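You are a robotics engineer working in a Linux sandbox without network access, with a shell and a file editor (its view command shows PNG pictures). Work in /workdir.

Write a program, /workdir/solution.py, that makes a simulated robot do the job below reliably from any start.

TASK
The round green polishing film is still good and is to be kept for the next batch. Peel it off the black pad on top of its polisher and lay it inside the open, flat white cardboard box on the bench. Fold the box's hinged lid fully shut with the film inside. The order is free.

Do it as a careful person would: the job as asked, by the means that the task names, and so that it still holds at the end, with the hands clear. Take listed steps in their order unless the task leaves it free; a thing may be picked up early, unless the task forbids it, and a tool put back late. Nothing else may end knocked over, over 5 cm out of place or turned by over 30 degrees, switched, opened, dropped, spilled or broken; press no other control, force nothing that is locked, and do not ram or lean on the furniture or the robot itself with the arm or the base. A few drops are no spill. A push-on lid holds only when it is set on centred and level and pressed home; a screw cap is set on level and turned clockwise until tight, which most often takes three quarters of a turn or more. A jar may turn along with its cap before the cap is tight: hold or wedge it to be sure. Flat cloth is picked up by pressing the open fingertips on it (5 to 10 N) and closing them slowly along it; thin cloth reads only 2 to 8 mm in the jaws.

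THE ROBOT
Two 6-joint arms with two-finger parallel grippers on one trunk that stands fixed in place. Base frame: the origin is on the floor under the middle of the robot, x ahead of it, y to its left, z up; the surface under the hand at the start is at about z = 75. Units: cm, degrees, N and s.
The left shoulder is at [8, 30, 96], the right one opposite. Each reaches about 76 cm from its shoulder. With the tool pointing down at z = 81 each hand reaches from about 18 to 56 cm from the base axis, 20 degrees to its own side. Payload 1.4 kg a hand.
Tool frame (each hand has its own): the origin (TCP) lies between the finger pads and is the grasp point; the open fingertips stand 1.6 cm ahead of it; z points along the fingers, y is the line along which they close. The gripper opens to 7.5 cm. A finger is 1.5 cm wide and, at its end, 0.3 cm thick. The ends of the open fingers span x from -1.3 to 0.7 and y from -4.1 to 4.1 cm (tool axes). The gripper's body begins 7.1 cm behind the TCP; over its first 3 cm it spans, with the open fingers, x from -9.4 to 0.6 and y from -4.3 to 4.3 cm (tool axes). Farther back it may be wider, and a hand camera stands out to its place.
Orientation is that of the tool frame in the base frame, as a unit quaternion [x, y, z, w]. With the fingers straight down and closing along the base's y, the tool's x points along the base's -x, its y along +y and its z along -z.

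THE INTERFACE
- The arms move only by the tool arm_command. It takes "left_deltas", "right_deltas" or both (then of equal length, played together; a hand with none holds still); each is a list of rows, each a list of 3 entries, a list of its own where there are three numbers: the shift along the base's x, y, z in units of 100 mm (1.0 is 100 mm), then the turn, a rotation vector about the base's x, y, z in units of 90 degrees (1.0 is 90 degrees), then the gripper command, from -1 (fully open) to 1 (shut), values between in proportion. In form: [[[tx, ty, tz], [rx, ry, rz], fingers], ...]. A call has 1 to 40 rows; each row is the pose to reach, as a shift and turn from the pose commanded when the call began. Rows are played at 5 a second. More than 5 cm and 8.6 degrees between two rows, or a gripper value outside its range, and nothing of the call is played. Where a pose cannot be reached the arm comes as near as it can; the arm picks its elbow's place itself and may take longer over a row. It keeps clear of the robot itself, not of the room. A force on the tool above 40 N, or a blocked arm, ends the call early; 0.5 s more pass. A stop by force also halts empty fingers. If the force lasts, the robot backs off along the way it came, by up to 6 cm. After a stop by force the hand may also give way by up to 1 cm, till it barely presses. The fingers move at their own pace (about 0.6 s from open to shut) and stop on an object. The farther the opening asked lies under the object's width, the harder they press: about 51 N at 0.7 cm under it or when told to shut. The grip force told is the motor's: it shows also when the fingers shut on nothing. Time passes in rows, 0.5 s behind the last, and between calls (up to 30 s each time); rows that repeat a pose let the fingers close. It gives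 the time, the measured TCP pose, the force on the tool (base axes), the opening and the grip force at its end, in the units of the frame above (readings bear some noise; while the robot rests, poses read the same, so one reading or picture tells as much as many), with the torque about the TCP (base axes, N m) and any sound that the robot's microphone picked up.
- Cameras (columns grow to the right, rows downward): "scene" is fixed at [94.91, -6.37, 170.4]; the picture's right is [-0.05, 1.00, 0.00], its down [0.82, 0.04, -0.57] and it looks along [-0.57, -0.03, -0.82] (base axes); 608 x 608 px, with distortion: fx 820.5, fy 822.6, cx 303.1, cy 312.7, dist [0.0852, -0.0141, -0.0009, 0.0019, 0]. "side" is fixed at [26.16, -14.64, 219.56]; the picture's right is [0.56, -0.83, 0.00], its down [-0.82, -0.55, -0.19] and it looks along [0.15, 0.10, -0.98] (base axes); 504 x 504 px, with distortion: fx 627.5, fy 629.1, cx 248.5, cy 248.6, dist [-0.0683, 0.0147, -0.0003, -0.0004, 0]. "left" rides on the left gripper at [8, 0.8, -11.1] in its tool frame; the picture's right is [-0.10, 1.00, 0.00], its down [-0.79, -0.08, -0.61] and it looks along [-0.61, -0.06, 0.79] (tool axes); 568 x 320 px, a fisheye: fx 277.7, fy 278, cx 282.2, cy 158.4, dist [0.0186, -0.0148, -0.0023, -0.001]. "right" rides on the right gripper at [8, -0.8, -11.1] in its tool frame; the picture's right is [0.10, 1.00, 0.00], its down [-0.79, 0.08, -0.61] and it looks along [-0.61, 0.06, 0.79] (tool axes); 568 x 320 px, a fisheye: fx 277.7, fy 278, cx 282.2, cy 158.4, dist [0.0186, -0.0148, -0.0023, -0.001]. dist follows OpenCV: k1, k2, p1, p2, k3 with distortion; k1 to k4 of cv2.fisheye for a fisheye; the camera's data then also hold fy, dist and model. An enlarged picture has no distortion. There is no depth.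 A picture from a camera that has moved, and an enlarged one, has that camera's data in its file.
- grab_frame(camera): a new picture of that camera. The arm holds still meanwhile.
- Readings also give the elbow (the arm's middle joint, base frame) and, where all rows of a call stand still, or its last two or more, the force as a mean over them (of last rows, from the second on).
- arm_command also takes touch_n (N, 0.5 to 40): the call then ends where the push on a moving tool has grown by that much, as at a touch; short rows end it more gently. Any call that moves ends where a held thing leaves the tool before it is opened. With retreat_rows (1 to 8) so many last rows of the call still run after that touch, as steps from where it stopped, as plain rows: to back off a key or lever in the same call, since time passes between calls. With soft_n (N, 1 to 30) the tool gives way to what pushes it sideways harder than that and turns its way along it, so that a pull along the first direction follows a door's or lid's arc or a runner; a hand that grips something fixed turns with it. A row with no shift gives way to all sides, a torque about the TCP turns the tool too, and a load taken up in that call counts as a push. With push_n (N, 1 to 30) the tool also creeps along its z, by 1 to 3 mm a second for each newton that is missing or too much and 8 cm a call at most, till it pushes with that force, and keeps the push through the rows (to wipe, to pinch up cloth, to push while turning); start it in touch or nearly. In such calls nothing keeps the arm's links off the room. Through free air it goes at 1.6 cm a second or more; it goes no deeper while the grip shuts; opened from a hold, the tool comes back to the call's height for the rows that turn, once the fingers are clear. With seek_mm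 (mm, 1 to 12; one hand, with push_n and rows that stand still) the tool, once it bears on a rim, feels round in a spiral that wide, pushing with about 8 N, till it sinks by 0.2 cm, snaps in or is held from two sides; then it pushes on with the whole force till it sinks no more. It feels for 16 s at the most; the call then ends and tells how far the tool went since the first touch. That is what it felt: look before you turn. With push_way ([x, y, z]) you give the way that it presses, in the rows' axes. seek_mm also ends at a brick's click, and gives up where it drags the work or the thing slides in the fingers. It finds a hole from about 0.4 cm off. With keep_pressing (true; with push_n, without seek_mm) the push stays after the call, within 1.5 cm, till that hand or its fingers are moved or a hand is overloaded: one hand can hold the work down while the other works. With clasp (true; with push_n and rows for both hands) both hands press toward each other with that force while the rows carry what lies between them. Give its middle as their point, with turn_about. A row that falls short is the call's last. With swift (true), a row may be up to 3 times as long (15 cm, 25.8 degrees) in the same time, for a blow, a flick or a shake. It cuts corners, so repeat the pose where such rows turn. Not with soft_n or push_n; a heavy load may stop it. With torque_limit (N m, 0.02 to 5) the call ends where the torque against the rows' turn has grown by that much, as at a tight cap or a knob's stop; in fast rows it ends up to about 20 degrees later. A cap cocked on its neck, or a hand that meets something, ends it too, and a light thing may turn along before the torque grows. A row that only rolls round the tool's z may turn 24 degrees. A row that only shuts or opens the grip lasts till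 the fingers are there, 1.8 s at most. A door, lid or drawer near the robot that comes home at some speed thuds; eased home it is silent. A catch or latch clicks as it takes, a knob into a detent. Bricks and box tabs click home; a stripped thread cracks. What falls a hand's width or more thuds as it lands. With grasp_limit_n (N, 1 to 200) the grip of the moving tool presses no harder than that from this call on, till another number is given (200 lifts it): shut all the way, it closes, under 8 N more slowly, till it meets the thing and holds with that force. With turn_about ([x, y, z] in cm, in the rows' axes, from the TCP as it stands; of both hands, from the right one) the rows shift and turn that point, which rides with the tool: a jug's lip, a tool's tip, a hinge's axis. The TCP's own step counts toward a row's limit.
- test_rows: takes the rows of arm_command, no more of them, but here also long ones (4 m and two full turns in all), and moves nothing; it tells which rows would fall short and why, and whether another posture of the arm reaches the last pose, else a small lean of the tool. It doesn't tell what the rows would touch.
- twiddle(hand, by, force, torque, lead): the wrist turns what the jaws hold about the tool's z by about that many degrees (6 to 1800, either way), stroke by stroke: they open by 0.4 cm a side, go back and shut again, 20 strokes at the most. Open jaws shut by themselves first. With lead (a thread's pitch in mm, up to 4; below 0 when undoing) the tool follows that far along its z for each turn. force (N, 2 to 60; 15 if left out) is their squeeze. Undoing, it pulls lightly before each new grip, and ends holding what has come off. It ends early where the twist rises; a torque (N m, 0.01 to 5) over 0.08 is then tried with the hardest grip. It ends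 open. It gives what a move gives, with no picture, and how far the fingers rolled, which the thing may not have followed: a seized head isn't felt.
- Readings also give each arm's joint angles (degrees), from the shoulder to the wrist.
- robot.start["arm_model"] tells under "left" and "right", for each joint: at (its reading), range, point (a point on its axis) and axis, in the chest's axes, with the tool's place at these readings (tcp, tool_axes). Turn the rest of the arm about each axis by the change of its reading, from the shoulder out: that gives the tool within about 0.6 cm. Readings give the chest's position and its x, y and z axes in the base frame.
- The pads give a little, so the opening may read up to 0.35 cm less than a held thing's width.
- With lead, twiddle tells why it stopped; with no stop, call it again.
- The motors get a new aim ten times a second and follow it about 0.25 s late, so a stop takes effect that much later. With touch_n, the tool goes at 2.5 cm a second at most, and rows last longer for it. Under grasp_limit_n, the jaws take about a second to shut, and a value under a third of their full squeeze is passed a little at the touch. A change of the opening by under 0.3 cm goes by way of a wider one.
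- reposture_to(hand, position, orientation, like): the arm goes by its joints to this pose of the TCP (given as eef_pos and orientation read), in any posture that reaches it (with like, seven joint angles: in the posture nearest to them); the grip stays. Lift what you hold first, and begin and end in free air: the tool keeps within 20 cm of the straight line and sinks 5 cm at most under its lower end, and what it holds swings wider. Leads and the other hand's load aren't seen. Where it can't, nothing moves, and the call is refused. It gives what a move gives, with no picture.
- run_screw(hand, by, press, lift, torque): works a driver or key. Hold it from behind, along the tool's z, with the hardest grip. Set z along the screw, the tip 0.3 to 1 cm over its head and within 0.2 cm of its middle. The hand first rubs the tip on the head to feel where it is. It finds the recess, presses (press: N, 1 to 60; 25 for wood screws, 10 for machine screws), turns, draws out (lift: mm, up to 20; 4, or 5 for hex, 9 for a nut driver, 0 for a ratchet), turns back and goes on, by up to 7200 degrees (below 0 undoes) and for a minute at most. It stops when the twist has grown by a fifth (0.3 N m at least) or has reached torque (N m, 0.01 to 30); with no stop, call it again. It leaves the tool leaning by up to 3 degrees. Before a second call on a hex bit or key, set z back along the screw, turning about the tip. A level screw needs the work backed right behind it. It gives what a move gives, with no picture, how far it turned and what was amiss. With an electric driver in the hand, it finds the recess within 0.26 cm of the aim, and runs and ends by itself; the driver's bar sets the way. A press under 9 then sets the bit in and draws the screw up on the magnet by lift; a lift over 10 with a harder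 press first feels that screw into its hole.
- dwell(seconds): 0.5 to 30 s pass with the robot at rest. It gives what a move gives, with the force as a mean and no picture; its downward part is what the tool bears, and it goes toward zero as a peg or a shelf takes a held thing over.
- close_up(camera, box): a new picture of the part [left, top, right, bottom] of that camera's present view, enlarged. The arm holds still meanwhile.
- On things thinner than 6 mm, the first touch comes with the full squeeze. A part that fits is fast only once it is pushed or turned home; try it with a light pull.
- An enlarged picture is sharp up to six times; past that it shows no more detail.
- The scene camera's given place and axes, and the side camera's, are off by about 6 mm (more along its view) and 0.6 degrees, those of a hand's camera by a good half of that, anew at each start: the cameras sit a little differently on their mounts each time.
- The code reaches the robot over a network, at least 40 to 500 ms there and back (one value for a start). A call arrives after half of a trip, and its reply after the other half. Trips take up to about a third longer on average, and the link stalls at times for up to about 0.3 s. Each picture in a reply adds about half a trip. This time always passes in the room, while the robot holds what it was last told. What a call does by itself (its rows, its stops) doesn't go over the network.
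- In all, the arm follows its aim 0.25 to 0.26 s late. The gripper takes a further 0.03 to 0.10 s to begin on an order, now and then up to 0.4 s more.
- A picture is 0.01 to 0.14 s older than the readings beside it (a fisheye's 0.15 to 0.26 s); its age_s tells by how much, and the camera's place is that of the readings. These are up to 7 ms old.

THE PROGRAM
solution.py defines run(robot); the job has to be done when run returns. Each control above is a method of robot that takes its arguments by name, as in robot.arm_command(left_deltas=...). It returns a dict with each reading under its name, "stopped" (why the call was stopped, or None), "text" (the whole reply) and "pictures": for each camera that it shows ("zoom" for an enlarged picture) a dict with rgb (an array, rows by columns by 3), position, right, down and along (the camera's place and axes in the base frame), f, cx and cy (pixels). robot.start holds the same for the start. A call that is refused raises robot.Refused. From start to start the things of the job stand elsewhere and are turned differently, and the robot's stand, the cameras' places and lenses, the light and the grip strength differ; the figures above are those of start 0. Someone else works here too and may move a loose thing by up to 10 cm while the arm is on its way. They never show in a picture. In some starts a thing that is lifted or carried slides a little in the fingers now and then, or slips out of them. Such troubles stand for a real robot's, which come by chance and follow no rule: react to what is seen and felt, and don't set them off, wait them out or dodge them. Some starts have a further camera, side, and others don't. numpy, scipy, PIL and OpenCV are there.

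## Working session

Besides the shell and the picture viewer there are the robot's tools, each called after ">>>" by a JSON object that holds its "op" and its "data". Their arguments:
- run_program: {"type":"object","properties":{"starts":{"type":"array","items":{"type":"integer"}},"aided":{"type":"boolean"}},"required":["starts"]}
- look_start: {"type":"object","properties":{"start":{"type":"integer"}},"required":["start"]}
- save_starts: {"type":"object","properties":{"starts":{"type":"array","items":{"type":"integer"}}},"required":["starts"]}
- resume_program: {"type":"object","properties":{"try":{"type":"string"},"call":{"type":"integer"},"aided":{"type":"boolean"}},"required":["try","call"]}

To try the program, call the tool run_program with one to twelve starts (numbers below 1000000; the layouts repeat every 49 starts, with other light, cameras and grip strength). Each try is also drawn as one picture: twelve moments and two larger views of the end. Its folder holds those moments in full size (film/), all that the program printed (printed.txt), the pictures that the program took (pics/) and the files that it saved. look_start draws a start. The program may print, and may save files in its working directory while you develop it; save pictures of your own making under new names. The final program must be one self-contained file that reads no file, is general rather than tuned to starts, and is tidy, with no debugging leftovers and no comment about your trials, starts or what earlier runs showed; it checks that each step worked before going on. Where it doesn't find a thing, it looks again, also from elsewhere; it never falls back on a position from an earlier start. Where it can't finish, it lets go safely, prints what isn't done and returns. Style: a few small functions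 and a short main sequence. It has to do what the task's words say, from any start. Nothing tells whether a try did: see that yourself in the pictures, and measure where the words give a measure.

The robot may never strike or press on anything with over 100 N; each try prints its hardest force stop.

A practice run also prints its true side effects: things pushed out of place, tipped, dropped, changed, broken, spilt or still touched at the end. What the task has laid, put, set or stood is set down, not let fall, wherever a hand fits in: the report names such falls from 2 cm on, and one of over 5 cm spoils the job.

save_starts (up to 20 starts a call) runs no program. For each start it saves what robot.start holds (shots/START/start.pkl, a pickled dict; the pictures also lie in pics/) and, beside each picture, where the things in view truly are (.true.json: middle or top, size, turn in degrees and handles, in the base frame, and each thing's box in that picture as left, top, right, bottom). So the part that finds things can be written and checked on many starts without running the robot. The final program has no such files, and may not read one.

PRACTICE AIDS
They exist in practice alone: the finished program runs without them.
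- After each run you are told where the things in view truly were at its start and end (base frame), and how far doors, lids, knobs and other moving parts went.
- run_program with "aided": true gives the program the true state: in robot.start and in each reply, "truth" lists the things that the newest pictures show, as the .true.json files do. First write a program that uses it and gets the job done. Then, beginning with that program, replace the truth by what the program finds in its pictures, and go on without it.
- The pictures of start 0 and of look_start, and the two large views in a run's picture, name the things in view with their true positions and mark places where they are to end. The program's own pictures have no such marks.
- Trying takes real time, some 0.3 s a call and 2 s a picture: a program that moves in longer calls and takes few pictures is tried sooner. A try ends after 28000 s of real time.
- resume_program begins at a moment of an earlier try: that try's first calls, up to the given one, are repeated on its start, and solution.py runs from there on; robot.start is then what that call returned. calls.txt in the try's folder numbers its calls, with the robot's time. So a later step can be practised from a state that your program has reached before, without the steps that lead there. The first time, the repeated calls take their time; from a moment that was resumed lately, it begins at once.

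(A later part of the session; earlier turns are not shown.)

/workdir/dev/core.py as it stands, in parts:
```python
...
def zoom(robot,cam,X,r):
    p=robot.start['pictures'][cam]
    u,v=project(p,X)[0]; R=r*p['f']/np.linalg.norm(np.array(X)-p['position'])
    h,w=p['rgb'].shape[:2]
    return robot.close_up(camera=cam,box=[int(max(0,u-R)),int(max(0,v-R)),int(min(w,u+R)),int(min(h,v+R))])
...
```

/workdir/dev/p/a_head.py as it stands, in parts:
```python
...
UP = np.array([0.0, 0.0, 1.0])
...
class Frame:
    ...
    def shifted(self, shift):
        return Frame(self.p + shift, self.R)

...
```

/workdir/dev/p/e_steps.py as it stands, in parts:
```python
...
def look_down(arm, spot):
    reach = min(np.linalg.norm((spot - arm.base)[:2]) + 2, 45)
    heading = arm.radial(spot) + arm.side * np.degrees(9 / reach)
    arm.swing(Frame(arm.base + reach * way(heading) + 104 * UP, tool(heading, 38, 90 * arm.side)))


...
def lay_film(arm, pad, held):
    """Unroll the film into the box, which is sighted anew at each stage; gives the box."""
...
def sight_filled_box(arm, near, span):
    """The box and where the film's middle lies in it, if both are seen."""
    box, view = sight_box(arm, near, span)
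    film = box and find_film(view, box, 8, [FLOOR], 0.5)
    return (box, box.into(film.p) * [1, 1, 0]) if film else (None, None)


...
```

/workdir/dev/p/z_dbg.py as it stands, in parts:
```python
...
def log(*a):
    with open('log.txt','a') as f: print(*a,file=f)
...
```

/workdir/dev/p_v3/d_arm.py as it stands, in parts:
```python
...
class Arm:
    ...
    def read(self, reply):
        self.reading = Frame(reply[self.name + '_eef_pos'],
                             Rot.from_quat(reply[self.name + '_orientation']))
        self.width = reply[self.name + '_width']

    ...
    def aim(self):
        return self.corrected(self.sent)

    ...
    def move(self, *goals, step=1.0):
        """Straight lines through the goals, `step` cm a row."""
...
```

View /tmp/m.png

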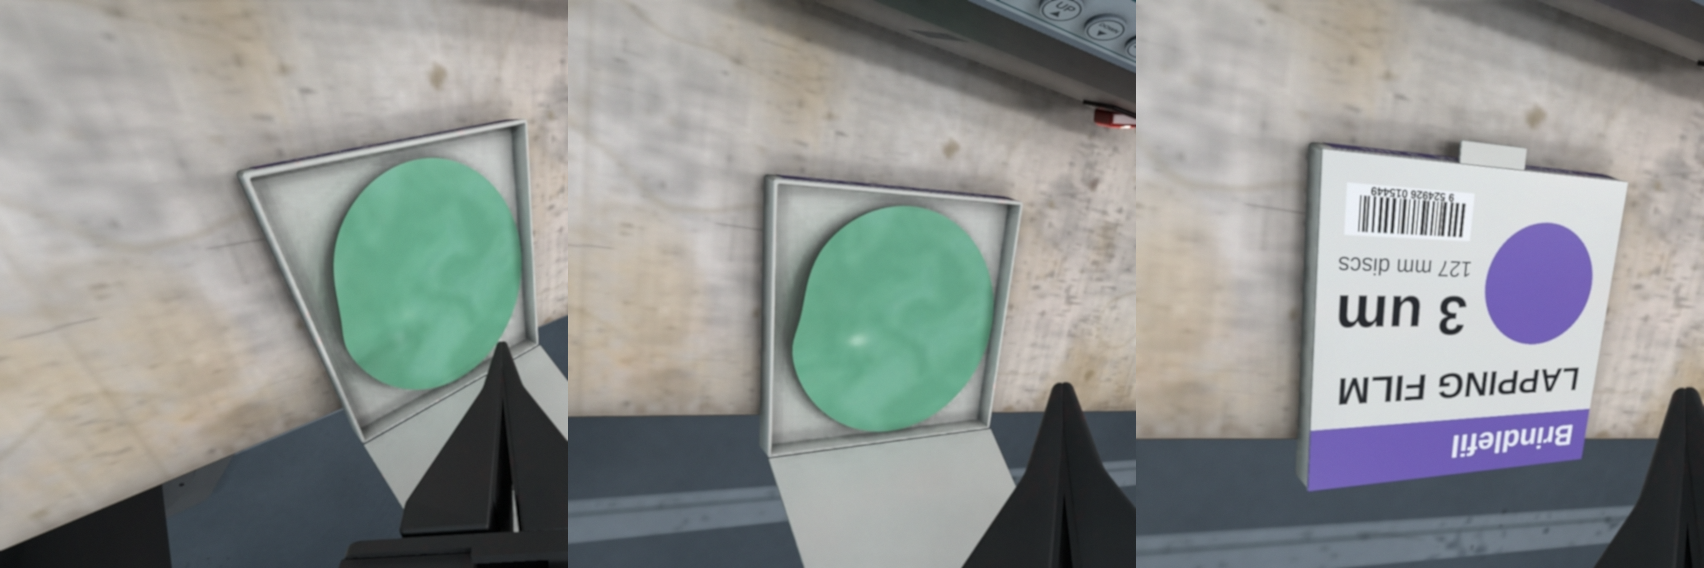

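```bash
cd /workdir; ls runs/038_start114/pics | grep zoom.png | tr '\n' ' '; grep -E "sight_film ->|slide_film|peel_film|choose" runs/038_start114/log.txt | cut -c1-170 | tail -32; python3 -c "
from PIL import Image
import glob
F=sorted(glob.glob('runs/038_start114/pics/*zoom.png'))[2:12]
m=Image.new('RGB',(5*330,660))
for k,f in enumerate(F): m.paste(Image.open(f).convert('RGB').resize((330,330)),(k%5*330,k//5*330))
m.save('/tmp/m.png')"
```

```text
020_zoom.png 024_zoom.png 029_zoom.png 035_zoom.png 038_zoom.png 054_zoom.png 070_zoom.png 075_zoom.png 094_zoom.png 100_zoom.png 105_zoom.png 109_zoom.png 114_zoom.png 122_zoom.png 127_zoom.png 141_zoom.png #37 slide_film:637+ l t 68.7 cmd [ 73.18  27.8  101.63] lag [0.12 0.1  1.24] dR [ 0.5 -1.7 -0.3] w 0.02 F [3.2 0.4 3. ] cl 2.1 el 43
#38 slide_film:638 l t 72.0 cmd [ 70.64  30.5  101.63] lag [ 0.57 -0.68  1.25] dR [ 0.2 -2.7 -0.9] w 0.02 F [12.   1.7  2.7] cl 2.3 el 44
#39 slide_film:639 l t 74.5 cmd [ 71.19  29.92 105.98] lag [-0.18 -0.07  0.42] dR [-0.1 -0.6 -0.2] w 0.02 F [-7.2 -0.6 -1.8] cl 3.2 el 42
#40 slide_film:640 l t 76.7 cmd [ 68.38  32.9  110.98] lag [ 0.31 -0.05 -1.38] dR [-0.4  1.3  0.1] w 0.02 F [-1.2 -1.4 -3.4] cl 3.6 el 39
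   #43 sight_film -> <[ 74.56  25.98 101.98] yaw 0.3 tilt [-0.3  0.1]> 
#44 slide_film:634 l t 89.9 cmd [ 68.38  32.9  110.98] lag [-0.13 -0.11  0.31] dR [ 0.7 -0.2  0. ] w 0.02 F [-8.2 -2.8 -3.3] cl 3.8 el 39
#45 slide_film:635 l t 92.9 cmd [ 73.18  27.8  104.48] lag [-0.3   0.14  0.23] dR [ 0.2  0.  -0.2] w 0.02 F [-8.9 -0.2 -2.2] cl 2.4 el 36
#46 slide_film:636 l t 94.6 cmd [ 73.18  27.8  103.28] lag [-0.07  0.16  0.8 ] dR [ 0.5 -0.7 -0.1] w 0.02 F [2.  0.2 1. ] cl 2.4 el 37
#47 slide_film:637+ l t 95.7 cmd [ 73.18  27.8  102.77] lag [-0.14  0.17  0.35] dR [ 0.3 -0.2 -0.2] w 0.02 F [1.4 1.5 1.8] cl 2.2 el 40
#48 slide_film:637+ l t 97.2 cmd [ 73.18  27.8  101.83] lag [0.12 0.12 1.08] dR [ 0.4 -1.6 -0.2] w 0.02 F [4.1 1.6 2.5] cl 2.1 el 41
#49 slide_film:637+ l t 98.2 cmd [ 73.18  27.8  101.6 ] lag [0.16 0.11 1.32] dR [ 0.4 -2.  -0.2] w 0.02 F [10.1  1.4  3.2] cl 2.1 el 43
#50 slide_film:638 l t 100.9 cmd [ 71.18  29.93 101.6 ] lag [ 0.52 -0.65  1.27] dR [ 0.1 -2.8 -0.7] w 0.02 F [ 3.  -0.9  1.1] cl 2.3 el 44
#51 slide_film:639 l t 103.4 cmd [ 71.73  29.35 105.98] lag [-0.16 -0.06  0.69] dR [ 0.  -0.9 -0.2] w 0.02 F [-8.1 -2.4 -2.4] cl 2.9 el 40
#52 slide_film:640 l t 105.5 cmd [ 68.38  32.9  110.98] lag [ 0.35 -0.03 -1.3 ] dR [-0.5  1.   0.2] w 0.02 F [8.4 0.8 1.7] cl 3.6 el 39
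   #55 sight_film -> <[ 72.97  26.94 101.94] yaw -0.7 tilt [-0.9  0.5]> 
   #55 slide_film -> <[ 72.97  26.94 101.94] yaw -0.7 tilt [-0.9  0.5]> 
   choose pen 1.50 reach 3.9 clear 1.7 heading -32 tilt 66 q [ 20.  56.  43. 139.  46. -62.]
#56 peel_film:661 l t 120.5 cmd [ 60.77  34.53 112.74] lag [-0.06 -0.12  0.2 ] dR [ 0.9 -0.5 -0.1] w 0.02 F [-10.8  -5.4  -5.5] cl 3.0 el 43
#57 peel_film:662 l t 122.7 cmd [ 63.75  32.68 106.74] lag [-0.21  0.06  0.86] dR [ 0.3 -0.9 -0.1] w 0.02 F [0.6 0.3 2.3] cl 4.6 el 45
   #59 sight_film -> <[ 73.27  26.68 101.67] yaw -0.5 tilt [-0.7  0.7]> 
#60 peel_film:665+ l t 126.3 cmd [ 65.32  31.63 102.47] lag [-0.15  0.14  0.83] dR [ 0.1 -0.5 -0.4] w 2.19 F [-0.9  1.1  1.3] cl 1.5 el 52
#61 peel_film:665+ l t 127.4 cmd [ 65.47  31.49 101.64] lag [-0.13  0.11  0.88] dR [ 0.2 -0.7 -0.5] w 2.19 F [ 0.  -0.2  2.3] cl 0.9 el 56
#62 peel_film:666+ l t 129.3 cmd [ 67.87  30.05 102.47] lag [-0.22  0.1   0.5 ] dR [ 0.4 -0.5 -0.3] w 2.19 F [-9.1 -2.1 -1.4] cl 1.3 el 46
#63 peel_film:666+ l t 130.4 cmd [ 68.09  29.95 101.97] lag [-0.2   0.11  0.8 ] dR [ 0.4 -0.7 -0.1] w 2.19 F [-8.6 -2.  -0.6] cl 1.9 el 46
#64 peel_film:666+ l t 131.3 cmd [ 68.07  29.94 101.67] lag [-0.06  0.25  0.87] dR [ 0.4 -1.   0.2] w 2.19 F [-7.7 -2.6 -0.3] cl 1.7 el 46
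#65 peel_film:666+ l t 132.2 cmd [ 67.93  29.79 101.6 ] lag [0.05 0.27 0.77] dR [ 0.2 -1.   0.3] w 2.19 F [3.3 1.4 1.5] cl 1.6 el 46
#66 peel_film:668 l t 134.1 cmd [ 67.93  29.79 101.6 ] lag [0.04 0.22 0.69] dR [ 0.2 -0.7  0.3] w 0.16 F [-4.9 -1.5 -0.2] cl 2.5 el 46
#67 peel_film:670 l t 136.6 cmd [ 67.93  29.79 105.6 ] lag [-0.04  0.16  0.33] dR [ 0.  -0.4  0.3] w 0.16 F [-8.2 -1.3 -2.6] cl 2.7 el 36
#68 peel_film:671 l t 139.7 cmd [ 60.77  34.53 112.74] lag [ 0.42  0.1  -0.62] dR [0.  0.3 0.2] w 0.16 F [4.5 1.  0.8] cl 4.9 el 38
   #68 peel_film -> [ 73.27  26.68 101.67] [ 0.03 -1.99  5.97] 
   choose pen 0.00 reach 6.0 clear 2.4 heading -39 tilt 40 q [-32.  67.  89. 118.   5.  96.]
   choose pen 2.28 reach 4.3 clear 2.6 heading -9 tilt 35 q [-67.  46.  46. 160. -29.  37.]
```

View /tmp/m.png

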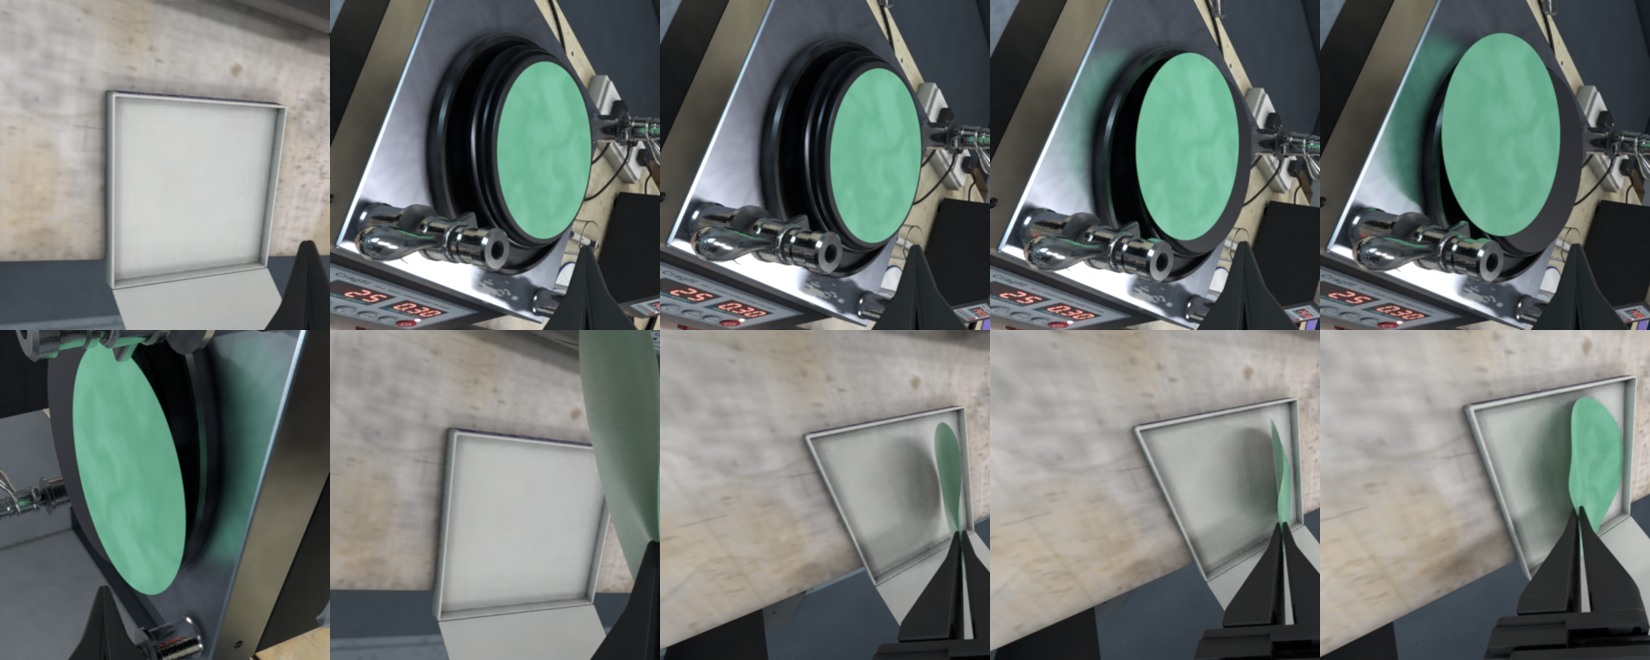

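```bash
cd /workdir; python3 - <<'E'
import glob,re
from PIL import Image,ImageDraw
D=[d for d in sorted(glob.glob('runs/031_*')+glob.glob('runs/032_*')+glob.glob('runs/038_*')) if d!='runs/032_start104']
m=Image.new('RGB',(7*260,5*260))
for k,d in enumerate(D):
    T=open(d+'/log.txt').read()
    f=sorted(glob.glob(d+'/pics/*zoom.png'))[-2]; i=Image.open(f).convert('RGB'); i=i.crop((114,114,454,454)).resize((260,260))
    w=re.findall(r'lay_film:.* w (\S+)',T); held=re.search(r'peel_film -> \[.*?\] (\[.*?\])',T)[1]; ff=re.findall(r'fit_film -> <\[\s*\S+\s+\S+\s+(\S+?)\s*\] yaw \S+ tilt (\[.*?\])> clear (\S+)',T)[-1]
    low=re.findall(r'lay_film:.* cmd \[\s*\S+\s+\S+\s+(\S+?)\s*\] lag \[\s*\S+\s+\S+\s+(\S+?)\s*\]',T); low=min(float(a)+float(b) for a,b in low); t=re.findall(r'choose.* tilt (\S+)',T)
    ImageDraw.Draw(i).text((3,3),d[5:],fill='red'); m.paste(i,(k%7*260,k//7*260)); print(d[5:],'w',w[0],w[-1],held,'pinch tilt',t[1],'lay tilt',t[2],'low %.2f'%low,ff)
m.save('/tmp/m.png')
E
```

```text
031_start50 w 0.17 0.17 [0.08 1.61 6.13] pinch tilt 72 lay tilt 30 low 78.58 ('75.35', '[0.5 0.9]', '0.60')
031_start51 w 0.09 0.09 [ 0.06 -1.43  6.26] pinch tilt 72 lay tilt 10 low 79.83 ('75.33', '[-0.3  0.1]', '0.57')
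031_start52 w 0.12 0.12 [ 0.01 -1.44  6.24] pinch tilt 72 lay tilt 30 low 78.48 ('75.14', '[ 0.6 -0.9]', '0.56')
031_start58 w 0.11 0.11 [-0.08 -1.42  6.31] pinch tilt 72 lay tilt 10 low 79.81 ('75.49', '[0.2 0.9]', '0.57')
031_start61 w 0.14 0.14 [ 0.08 -1.36  6.25] pinch tilt 72 lay tilt 10 low 79.88 ('75.54', '[0.  0.3]', '0.58')
031_start70 w 0.14 0.14 [ 0.05 -1.26  6.25] pinch tilt 72 lay tilt 40 low 78.16 ('75.15', '[0.7 1.3]', '0.57')
031_start74 w 0.14 0.14 [ 0.02 -1.53  6.24] pinch tilt 72 lay tilt 30 low 78.39 ('76.9', '[-1.1  5.2]', '0.57')
031_start79 w 0.14 0.14 [ 0.03 -1.36  6.31] pinch tilt 72 lay tilt 30 low 78.57 ('75.63', '[-0.4  0.1]', '0.58')
031_start84 w 0.15 0.15 [ 0.03 -1.27  6.28] pinch tilt 72 lay tilt 30 low 78.39 ('75.44', '[-0.1 -0.1]', '0.58')
031_start86 w 0.16 0.16 [0.01 1.28 6.19] pinch tilt 72 lay tilt 30 low 78.34 ('73.82', '[1.9 3.9]', '0.63')
031_start90 w 0.13 0.13 [0.09 1.34 6.32] pinch tilt 72 lay tilt 30 low 78.42 ('75.58', '[ 0. -0.]', '0.64')
031_start93 w 0.13 0.13 [-0.09  1.55  6.19] pinch tilt 72 lay tilt 10 low 79.62 ('75.15', '[ 1.4 -0.4]', '0.61')
032_start102 w 0.16 0.16 [-0.01  1.43  6.36] pinch tilt 72 lay tilt 30 low 78.33 ('75.36', '[0.6 0.2]', '0.61')
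032_start105 w 0.15 0.15 [0.03 1.42 6.3 ] pinch tilt 72 lay tilt 30 low 78.29 ('75.39', '[0.5 0.1]', '0.64')
032_start106 w 0.14 0.14 [-0.06 -1.42  6.23] pinch tilt 72 lay tilt 10 low 79.67 ('75.24', '[0.1 0.5]', '0.58')
032_start109 w 0.17 0.17 [ 0.15 -1.3   6.12] pinch tilt 72 lay tilt 30 low 78.46 ('75.56', '[-0.5 -0.5]', '0.55')
032_start112 w 0.13 0.13 [-0.02 -1.43  6.21] pinch tilt 72 lay tilt 40 low 78.09 ('75.43', '[0.5 0.6]', '0.62')
032_start116 w 0.14 0.14 [ 0.04 -1.38  6.27] pinch tilt 72 lay tilt 40 low 78.01 ('76.37', '[-0.3  3.7]', '0.64')
032_start118 w 0.17 0.17 [ 0.08 -1.32  6.21] pinch tilt 72 lay tilt 10 low 79.65 ('75.45', '[0.4 0.6]', '0.61')
032_start124 w 0.16 0.16 [ 0.09 -1.88  6.07] pinch tilt 66 lay tilt 30 low 78.63 ('76.59', '[-0.4  4. ]', '0.51')
032_start125 w 0.16 0.16 [0.   1.55 6.34] pinch tilt 72 lay tilt 30 low 78.36 ('75.46', '[-0.  -0.4]', '0.62')
032_start127 w 0.13 0.13 [ 0.12 -1.35  6.27] pinch tilt 72 lay tilt 30 low 78.50 ('75.35', '[0.2 0.2]', '0.60')
032_start129 w 0.15 0.15 [-0.04 -1.23  6.21] pinch tilt 72 lay tilt 40 low 77.94 ('75.86', '[-1.1  0.4]', '0.57')
038_start104 w 0.16 0.16 [ 0.03 -1.27  6.27] pinch tilt 72 lay tilt 10 low 79.58 ('75.34', '[0.4 0.6]', '0.62')
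038_start113 w 0.14 0.14 [ 0.06 -1.44  6.19] pinch tilt 72 lay tilt 30 low 78.50 ('73.79', '[ 2.8 -1.7]', '0.60')
038_start114 w 0.16 0.16 [ 0.03 -1.99  5.97] pinch tilt 66 lay tilt 40 low 78.10 ('75.67', '[ 2.8 -1. ]', '0.51')
038_start130 w 0.14 0.14 [0.04 1.3  6.22] pinch tilt 72 lay tilt 10 low 79.81 ('75.41', '[-0.1 -0.8]', '0.58')
038_start131 w 0.13 0.13 [ 0.01 -0.79  6.4 ] pinch tilt 78 lay tilt 10 low 79.77 ('75.27', '[-0.1  0.5]', '0.62')
038_start134 w 0.17 0.17 [-0.03  1.43  6.3 ] pinch tilt 72 lay tilt 30 low 78.49 ('75.39', '[ 0.4 -0.1]', '0.57')
038_start136 w 0.17 0.17 [-0.02 -1.36  6.34] pinch tilt 72 lay tilt 10 low 79.81 ('75.43', '[-0.2  0.4]', '0.62')
038_start137 w 0.13 0.13 [-0.04  1.34  6.24] pinch tilt 72 lay tilt 30 low 78.52 ('75.3', '[0.1 0.3]', '0.60')
038_start140 w 0.17 0.17 [-0.02 -1.37  6.25] pinch tilt 72 lay tilt 30 low 78.50 ('75.57', '[0.8 0.6]', '0.67')
038_start141 w 0.13 0.13 [0.05 1.5  6.28] pinch tilt 72 lay tilt 30 low 78.30 ('75.69', '[-0.6 -0.6]', '0.56')
038_start143 w 0.15 0.15 [0.07 1.75 6.11] pinch tilt 66 lay tilt 30 low 78.46 ('75.1', '[-0.3  0.1]', '0.60')
038_start146 w 0.16 0.16 [-0.02 -1.39  6.26] pinch tilt 72 lay tilt 20 low 79.11 ('75.07', '[ 0.2 -3.3]', '0.64')
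```

View /tmp/m.png

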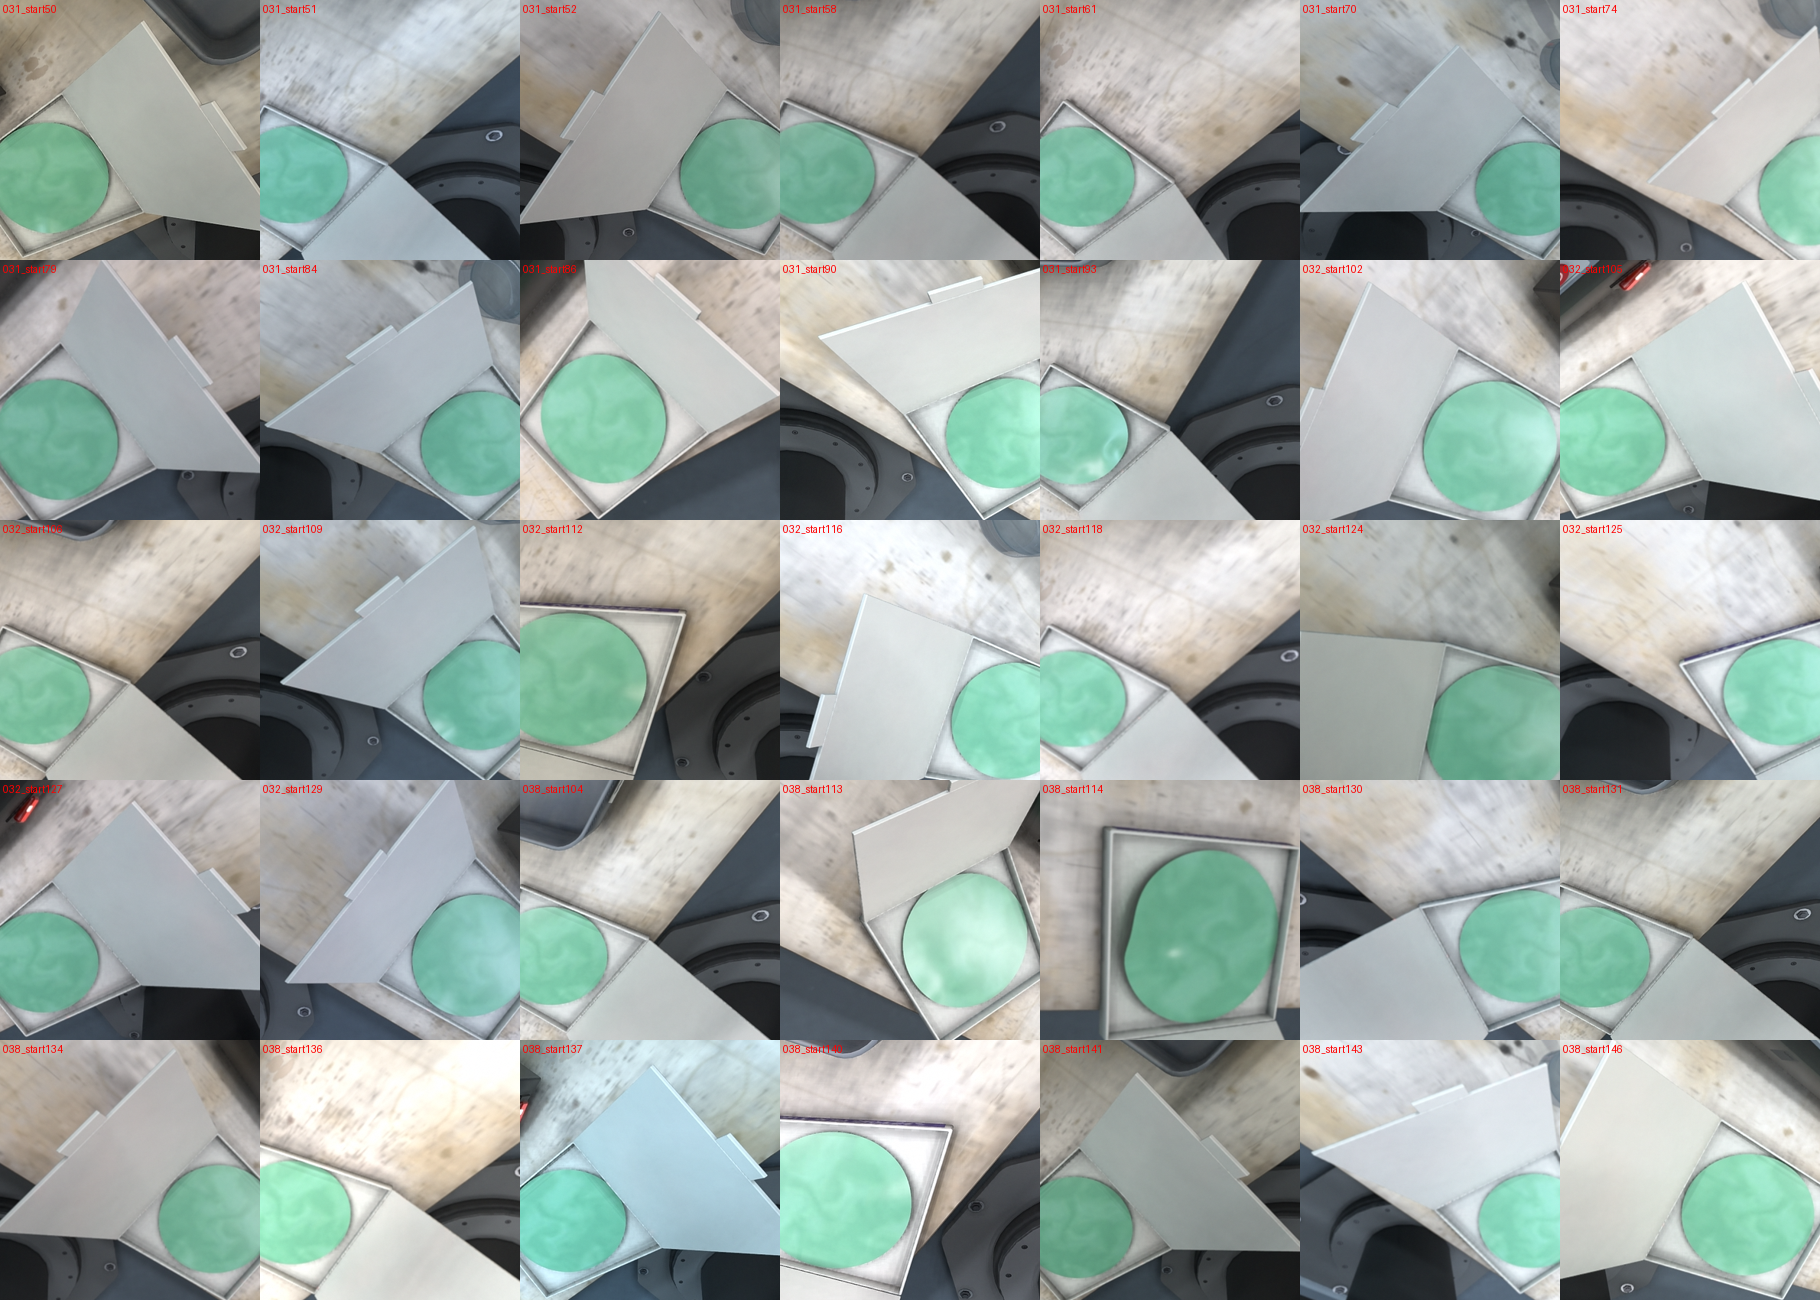

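```bash
cd /workdir; python3 - <<'E'
import glob,re
from PIL import Image,ImageDraw
D=['031_start93','038_start104','031_start50','038_start113']
m=Image.new('RGB',(4*450,900))
for k,d in enumerate(D):
    for j in (0,1):
        f=sorted(glob.glob('runs/'+d+'/pics/*zoom.png'))[-3+j]; i=Image.open(f).convert('RGB')
        import numpy as np
        a=np.array(i).astype(int); g=a[...,1]-(a[...,0]+a[...,2])/2>22; y,x=np.nonzero(g); cx,cy=int(np.median(x)),int(np.median(y)); r=int(np.sqrt(g.sum()/3.14)*1.5)
        m.paste(i.crop((cx-r,cy-r,cx+r,cy+r)).resize((450,450),Image.LANCZOS),(k*450,j*450))
m.save('/tmp/m.png')
E
cat dev/p/res.sh dev/p/z_res.py dev/p/x_nudge.py; grep -o '"call": [0-9]*, "name": "[a-z_]*"' runs/038_start114/states.txt
```

```text
#!/bin/bash
# res.sh RUN NAME experiment.py [index] : builds a solution that resumes at that step
cd /workdir/dev/p; python3 - "$@" <<'P'
import sys,json
S=[json.loads(l) for l in open('/workdir/runs/%s/states.txt'%sys.argv[1])]
d=[s for s in S if s['name']==sys.argv[2]][int(sys.argv[4]) if len(sys.argv)>4 else 0]
pad=[s for s in S if s['name']=='slide_film'][0]['args'][0]
open('z_res.py','w').write('STATE=%r\nPAD=%r\n'%(d,pad)+open(sys.argv[3]).read()+'\ndef _run(robot):\n    arm,args=undump(robot,STATE); NCALL[0]=STATE["call"]; experiment(arm,unfl(PAD),*args)\n')
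print('resume at call',d['call'])
P
./build.sh z_dbg.py z_opt.py z_res.py
STATE={'call': 56, 'name': 'lay_film', 'side': 1, 'opening': 0, 'offsets': [-0.010411400279398065, -0.01818776252425202, -0.01958629420320954, 0.021767444124768002, -0.0068910234092082155, 0.10185385539519705], 'mount': [[-0.04419239892302693, -0.28108572315120034, -0.15586272090398728], [0.002445535532291016, 0.0017003390057139802, 0.0031046807706155426, 0.9999907445374375]], 'sent': [[52.91266721382217, 7.232105426179795, 112.64386462936123], [0.5952763025245587, 0.540286782403313, 0.3473231640844069, 0.4828073488497888]], 'sightings': [[[-0.5543335729731986, 1.4516620003812684, 1.4241562723347896, 2.507390437480515, -0.08587077309262003, 1.471296682016117], [[-3.7206542516719665, -21.21964576287337, 20.281499945623423], [-0.9066847281898577, 0.27848269544485243, 0.06299149932375384, 0.31048713824891216]], [0.0, 0.0, 75.0], [1000000000.0, 1000000000.0, 0.49313505993305434, 2.7236404981539835]], [[-0.5732836885846526, 1.23822638757196, 1.046855394637072, 2.2649211844265587, -0.31098479001755375, 1.369690073800496], [[-1.9525966994249728, -3.280695499815465, 19.795793019487213], [-0.6737709885099906, -0.532814143049348, -0.34901301798831674, 0.374608672194793]], [72.21286305120326, 2.4166475300636563, 102.13009763201488], [0.9, 0.9, 0.9, 0.4]]], 'args': [[[71.67952224660607, 2.678705383026589, 101.94312965736461], [0.0, 0.0, -0.00945323527674452, 0.9999553171731237]], [0.042487198887325, 1.3215346336140086, 6.197239507899452]]}
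PAD=[[71.67952224660607, 2.678705383026589, 101.94312965736461], [0.0, 0.0, -0.00945323527674452, 0.9999553171731237]]
SHOTS=[]
_pl=plan_lay
def plan_lay(*a): return [p.shifted(np.array(OFF)) for p in _pl(*a)]
OFF=[0.3,1.6,0]
def experiment(arm,pad,_,held):
    PADS.append(pad); box=lay_film(arm,pad,held); centre_film(arm,pad,held,box)

def _run(robot):
    arm,args=undump(robot,STATE); NCALL[0]=STATE["call"]; experiment(arm,unfl(PAD),*args)
SHOTS=[]
_pl=plan_lay
def plan_lay(*a): return [p.shifted(np.array(OFF)) for p in _pl(*a)]
OFF=[0.3,1.6,0]
def experiment(arm,pad,_,held):
    PADS.append(pad); box=lay_film(arm,pad,held); centre_film(arm,pad,held,box)
"call": 12, "name": "find_box"
"call": 28, "name": "peel_film"
"call": 28, "name": "slide_film"
"call": 68, "name": "lay_film"
"call": 70, "name": "find_box"
"call": 97, "name": "centre_film"
"call": 103, "name": "fold_lid"
```

View /tmp/m.png

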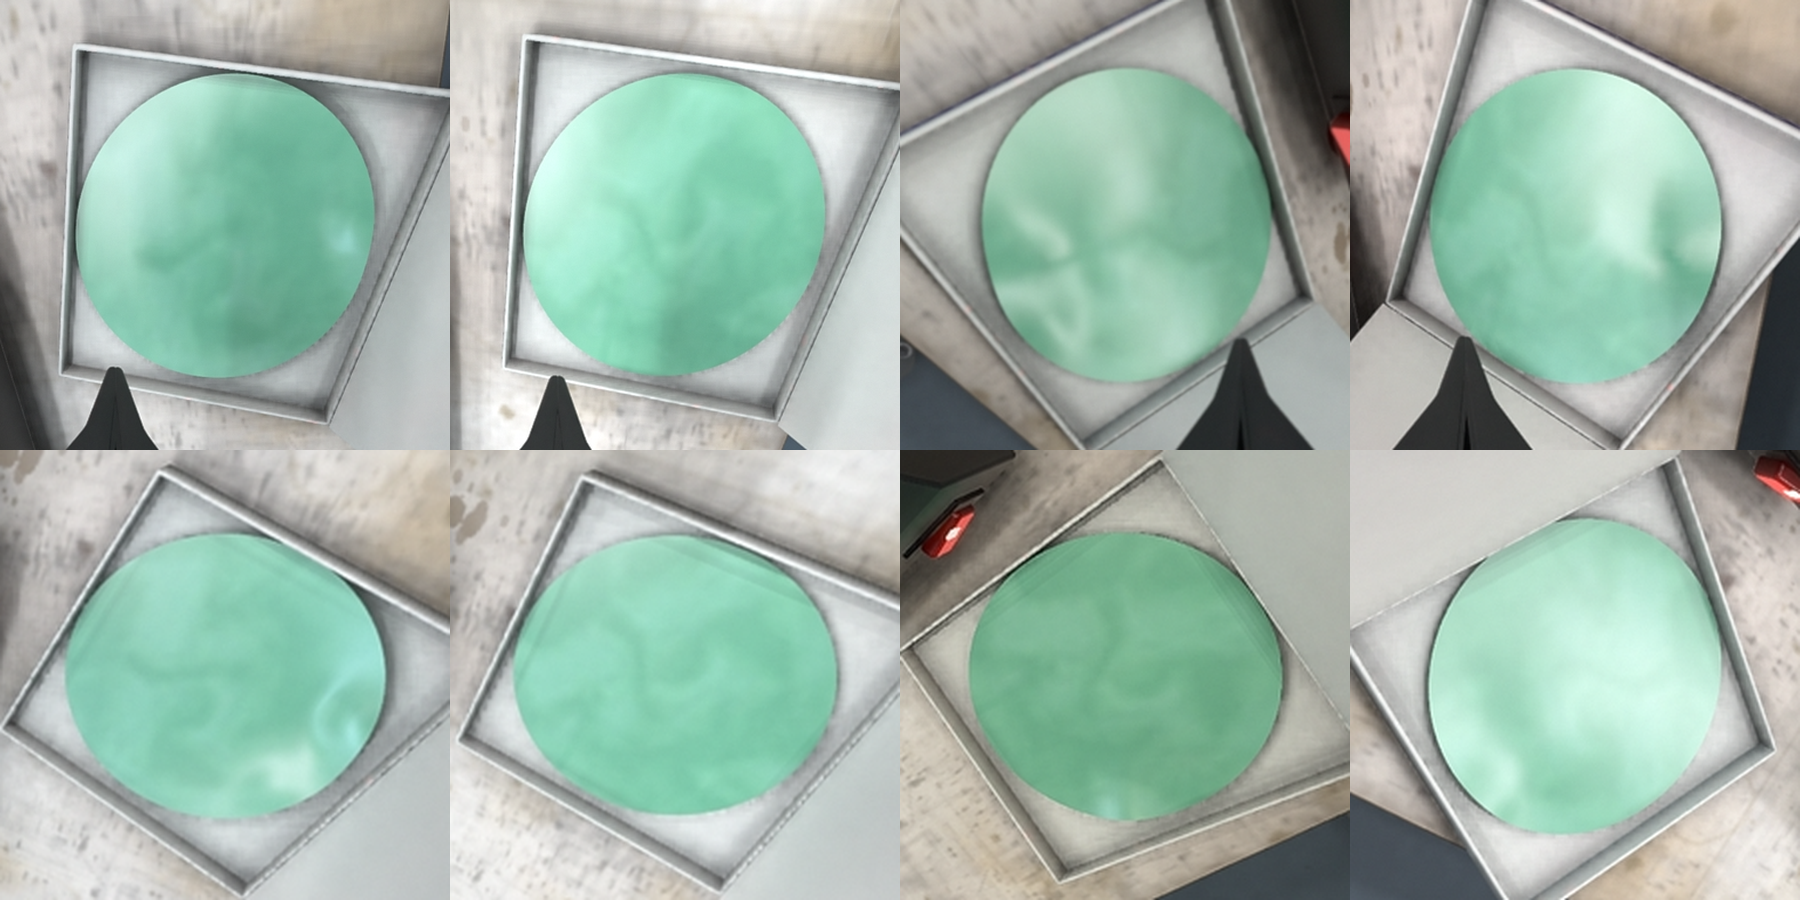

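```bash
cd /workdir/dev/p; cat > x_lay.py <<'E'
SHOTS=[]
_pl=plan_lay
def plan_lay(*a): return _pl(*a)[:-1]
def experiment(arm,pad,_,held):
    PADS.append(pad); box=lay_film(arm,pad,held); sight_filled_box(arm,box,3); arm.move(arm.aim.shifted(6*UP)); look_down(arm,box.p); sight_filled_box(arm,box,1)
E
./res.sh 038_start114 lay_film x_lay.py
```

```text
resume at call 68
978 /workdir/solution.py
```

>>> {"op": "resume_program", "data": {"try": "038_start114", "call": 68}}

```text
start 114: the program ran to its end; ended at 187 s after 32 calls; force stops 0; side effects: none; picture: runs/039_start114/film.png
truly, at the start (base frame, cm): polishing film middle [76.9, 24.6, 101.9]; lapping film box middle [54.0, 3.7, 75.7], turned 141.0 degrees; film box lid middle [47.0, -4.9, 82.3], turned to 125.0 degrees (shut 0.0, open 125.0); bottle cap middle [52.8, 26.9, 90.2], turned -25.0 degrees; start key middle [34.8, 43.5, 87.0], slid to -0.0 (shut 0.0, open 0.1); water bottle middle [52.8, 26.9, 82.8], turned -25.0 degrees; mains switch middle [35.4, 40.2, 78.5], turned to 12.0 degrees (shut -12.0, open 12.0); masking tape roll middle [47.4, 36.6, 76.0], turned -15.0 degrees; clear key middle [33.2, 45.1, 87.0], slid to -0.0 (shut 0.0, open 0.1); jog key middle [31.6, 46.7, 87.0], slid to -0.0 (shut 0.0, open 0.1); down key middle [30.1, 48.3, 87.0], slid to -0.0 (shut 0.0, open 0.1); front right clamp lever middle [40.5, 43.9, 104.3], turned to 112.0 degrees (shut 0.0, open 115.0); mode key middle [26.9, 51.4, 87.0], slid to -0.0 (shut 0.0, open 0.1); mode key middle [61.8, 17.5, 87.0], slid to -0.0 (shut 0.0, open 0.1); short-tailed cable coil middle [17.7, 35.1, 76.1], turned -45.0 degrees; rubber polishing pad middle [60.2, 45.6, 81.5], turned -48.0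 degrees
truly, at the end (base frame, cm): polishing film middle [54.2, 3.4, 75.4]; lapping film box middle [54.0, 3.7, 75.7], turned 141.0 degrees; film box lid middle [47.0, -4.9, 82.3], turned to 125.0 degrees (shut 0.0, open 125.0); front left clamp lever middle [62.1, 24.8, 104.3], turned to -0.0 degrees (shut 0.0, open 115.0); bottle cap middle [52.8, 26.9, 90.2], turned -25.0 degrees; mode key middle [61.8, 17.5, 87.0], slid to -0.0 (shut 0.0, open 0.1); up key middle [63.3, 15.9, 87.0], slid to -0.0 (shut 0.0, open 0.1); down key middle [64.9, 14.3, 87.0], slid to -0.0 (shut 0.0, open 0.1); jog key middle [66.5, 12.7, 87.0], slid to -0.0 (shut 0.0, open 0.1); water bottle middle [52.8, 26.9, 82.8], turned -25.0 degrees; clear key middle [68.0, 11.1, 87.0], slid to -0.0 (shut 0.0, open 0.1); start key middle [69.6, 9.5, 87.0], slid to -0.0 (shut 0.0, open 0.1); rubber polishing pad middle [76.9, 24.7, 101.6], turned -45.0 degrees; platen middle [76.9, 24.6, 100.8], turned to -0.0 degrees (shut 0.0, open 360.0); front right clamp lever middle [77.6, 9.9, 104.3], turned to 0.0 degrees (shut 0.0, open 115.0); front right clamp lever middle [40.5, 43.9, 104.3], turned to 112.0 degrees (shut 0.0, open 115.0)
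truly, parts that move: film box lid turns from 0 (shut) to 125 (open) degrees: 125 at the start, 125 to 125 on the way, 125 at the end; start key slides from 0 (shut) to 1 (open) mm: -0 at the start, -0 to -0 on the way, -0 at the end; mains switch turns from -12 (shut) to 12 (open) degrees: 12 at the start, 12 to 12 on the way, 12 at the end; clear key slides from 0 (shut) to 1 (open) mm: -0 at the start, -0 to -0 on the way, -0 at the end; jog key slides from 0 (shut) to 1 (open) mm: -0 at the start, -0 to -0 on the way, -0 at the end; down key slides from 0 (shut) to 1 (open) mm: -0 at the start, -0 to -0 on the way, -0 at the end; front right clamp lever turns from 0 (shut) to 115 (open) degrees: 112 at the start, 0 to 112 on the way, 0 at the end; mode key slides from 0 (shut) to 1 (open) mm: -0 at the start, -0 to -0 on the way, -0 at the end
```

```bash
cd /workdir; grep -E "fit_film|let_go|sight_filled" runs/039_start114/log.txt | cut -c1-150; python3 -c "
from PIL import Image
import glob
F=sorted(glob.glob('runs/039_start114/pics/*zoom.png'))[-3:]+['runs/038_start114/pics/%s_zoom.png'%k for k in (109,114,122)]
m=Image.new('RGB',(3*400,800))
for k,f in enumerate(F): m.paste(Image.open(f).convert('RGB').crop((168,84,568,484)),(k%3*400,k//3*400))
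m.save('/tmp/m.png')"
```

```text
#91 let_go:696 l t 174.4 cmd [50.24  5.92 80.21] lag [ 0.12 -0.08  0.51] dR [-0.7 -0.3  0.5] w 2.16 F [-1.6  0.9  2.1] cl 4.4 el 102
#92 let_go:697 l t 176.8 cmd [48.52  7.33 82.91] lag [ 0.21 -0.16 -0.3 ] dR [-0.3 -0.   0.4] w 2.16 F [ 2.  -2.5 -1.5] cl 4.4 el 102
#93 let_go:698 l t 178.7 cmd [51.27  5.03 86.42] lag [-0.02  0.14  0.03] dR [-0.  -0.3 -0.1] w 2.16 F [-2.7  2.6 -0.5] cl 4.9 el 95
#94 let_go:699 l t 180.6 cmd [51.27  5.03 86.42] lag [-0.02  0.13  0.05] dR [-0.  -0.3 -0.1] w 0.0 F [-0.3  0.1  0. ] cl 5.1 el 95
   fit_film -> <[53.6   2.89 75.5 ] yaw -129.0 tilt [ 0.5 -0.2]> clear 0.55 [0.52 0.54 0.6  0.54]
   #96 sight_filled_box -> <[53.42  3.18 75.  ] yaw -129.1 tilt [-0.   0.4]> [0.11 0.33 0.  ] 
   fit_film -> <[53.78  3.46 75.53] yaw -128.6 tilt [ 0.5 -0.3]> clear 0.59 [0.55 0.56 0.64 0.61]
   #100 sight_filled_box -> <[53.6   3.76 75.05] yaw -128.7 tilt [ 0.2 -0.2]> [0.13 0.33 0.  ] 
```

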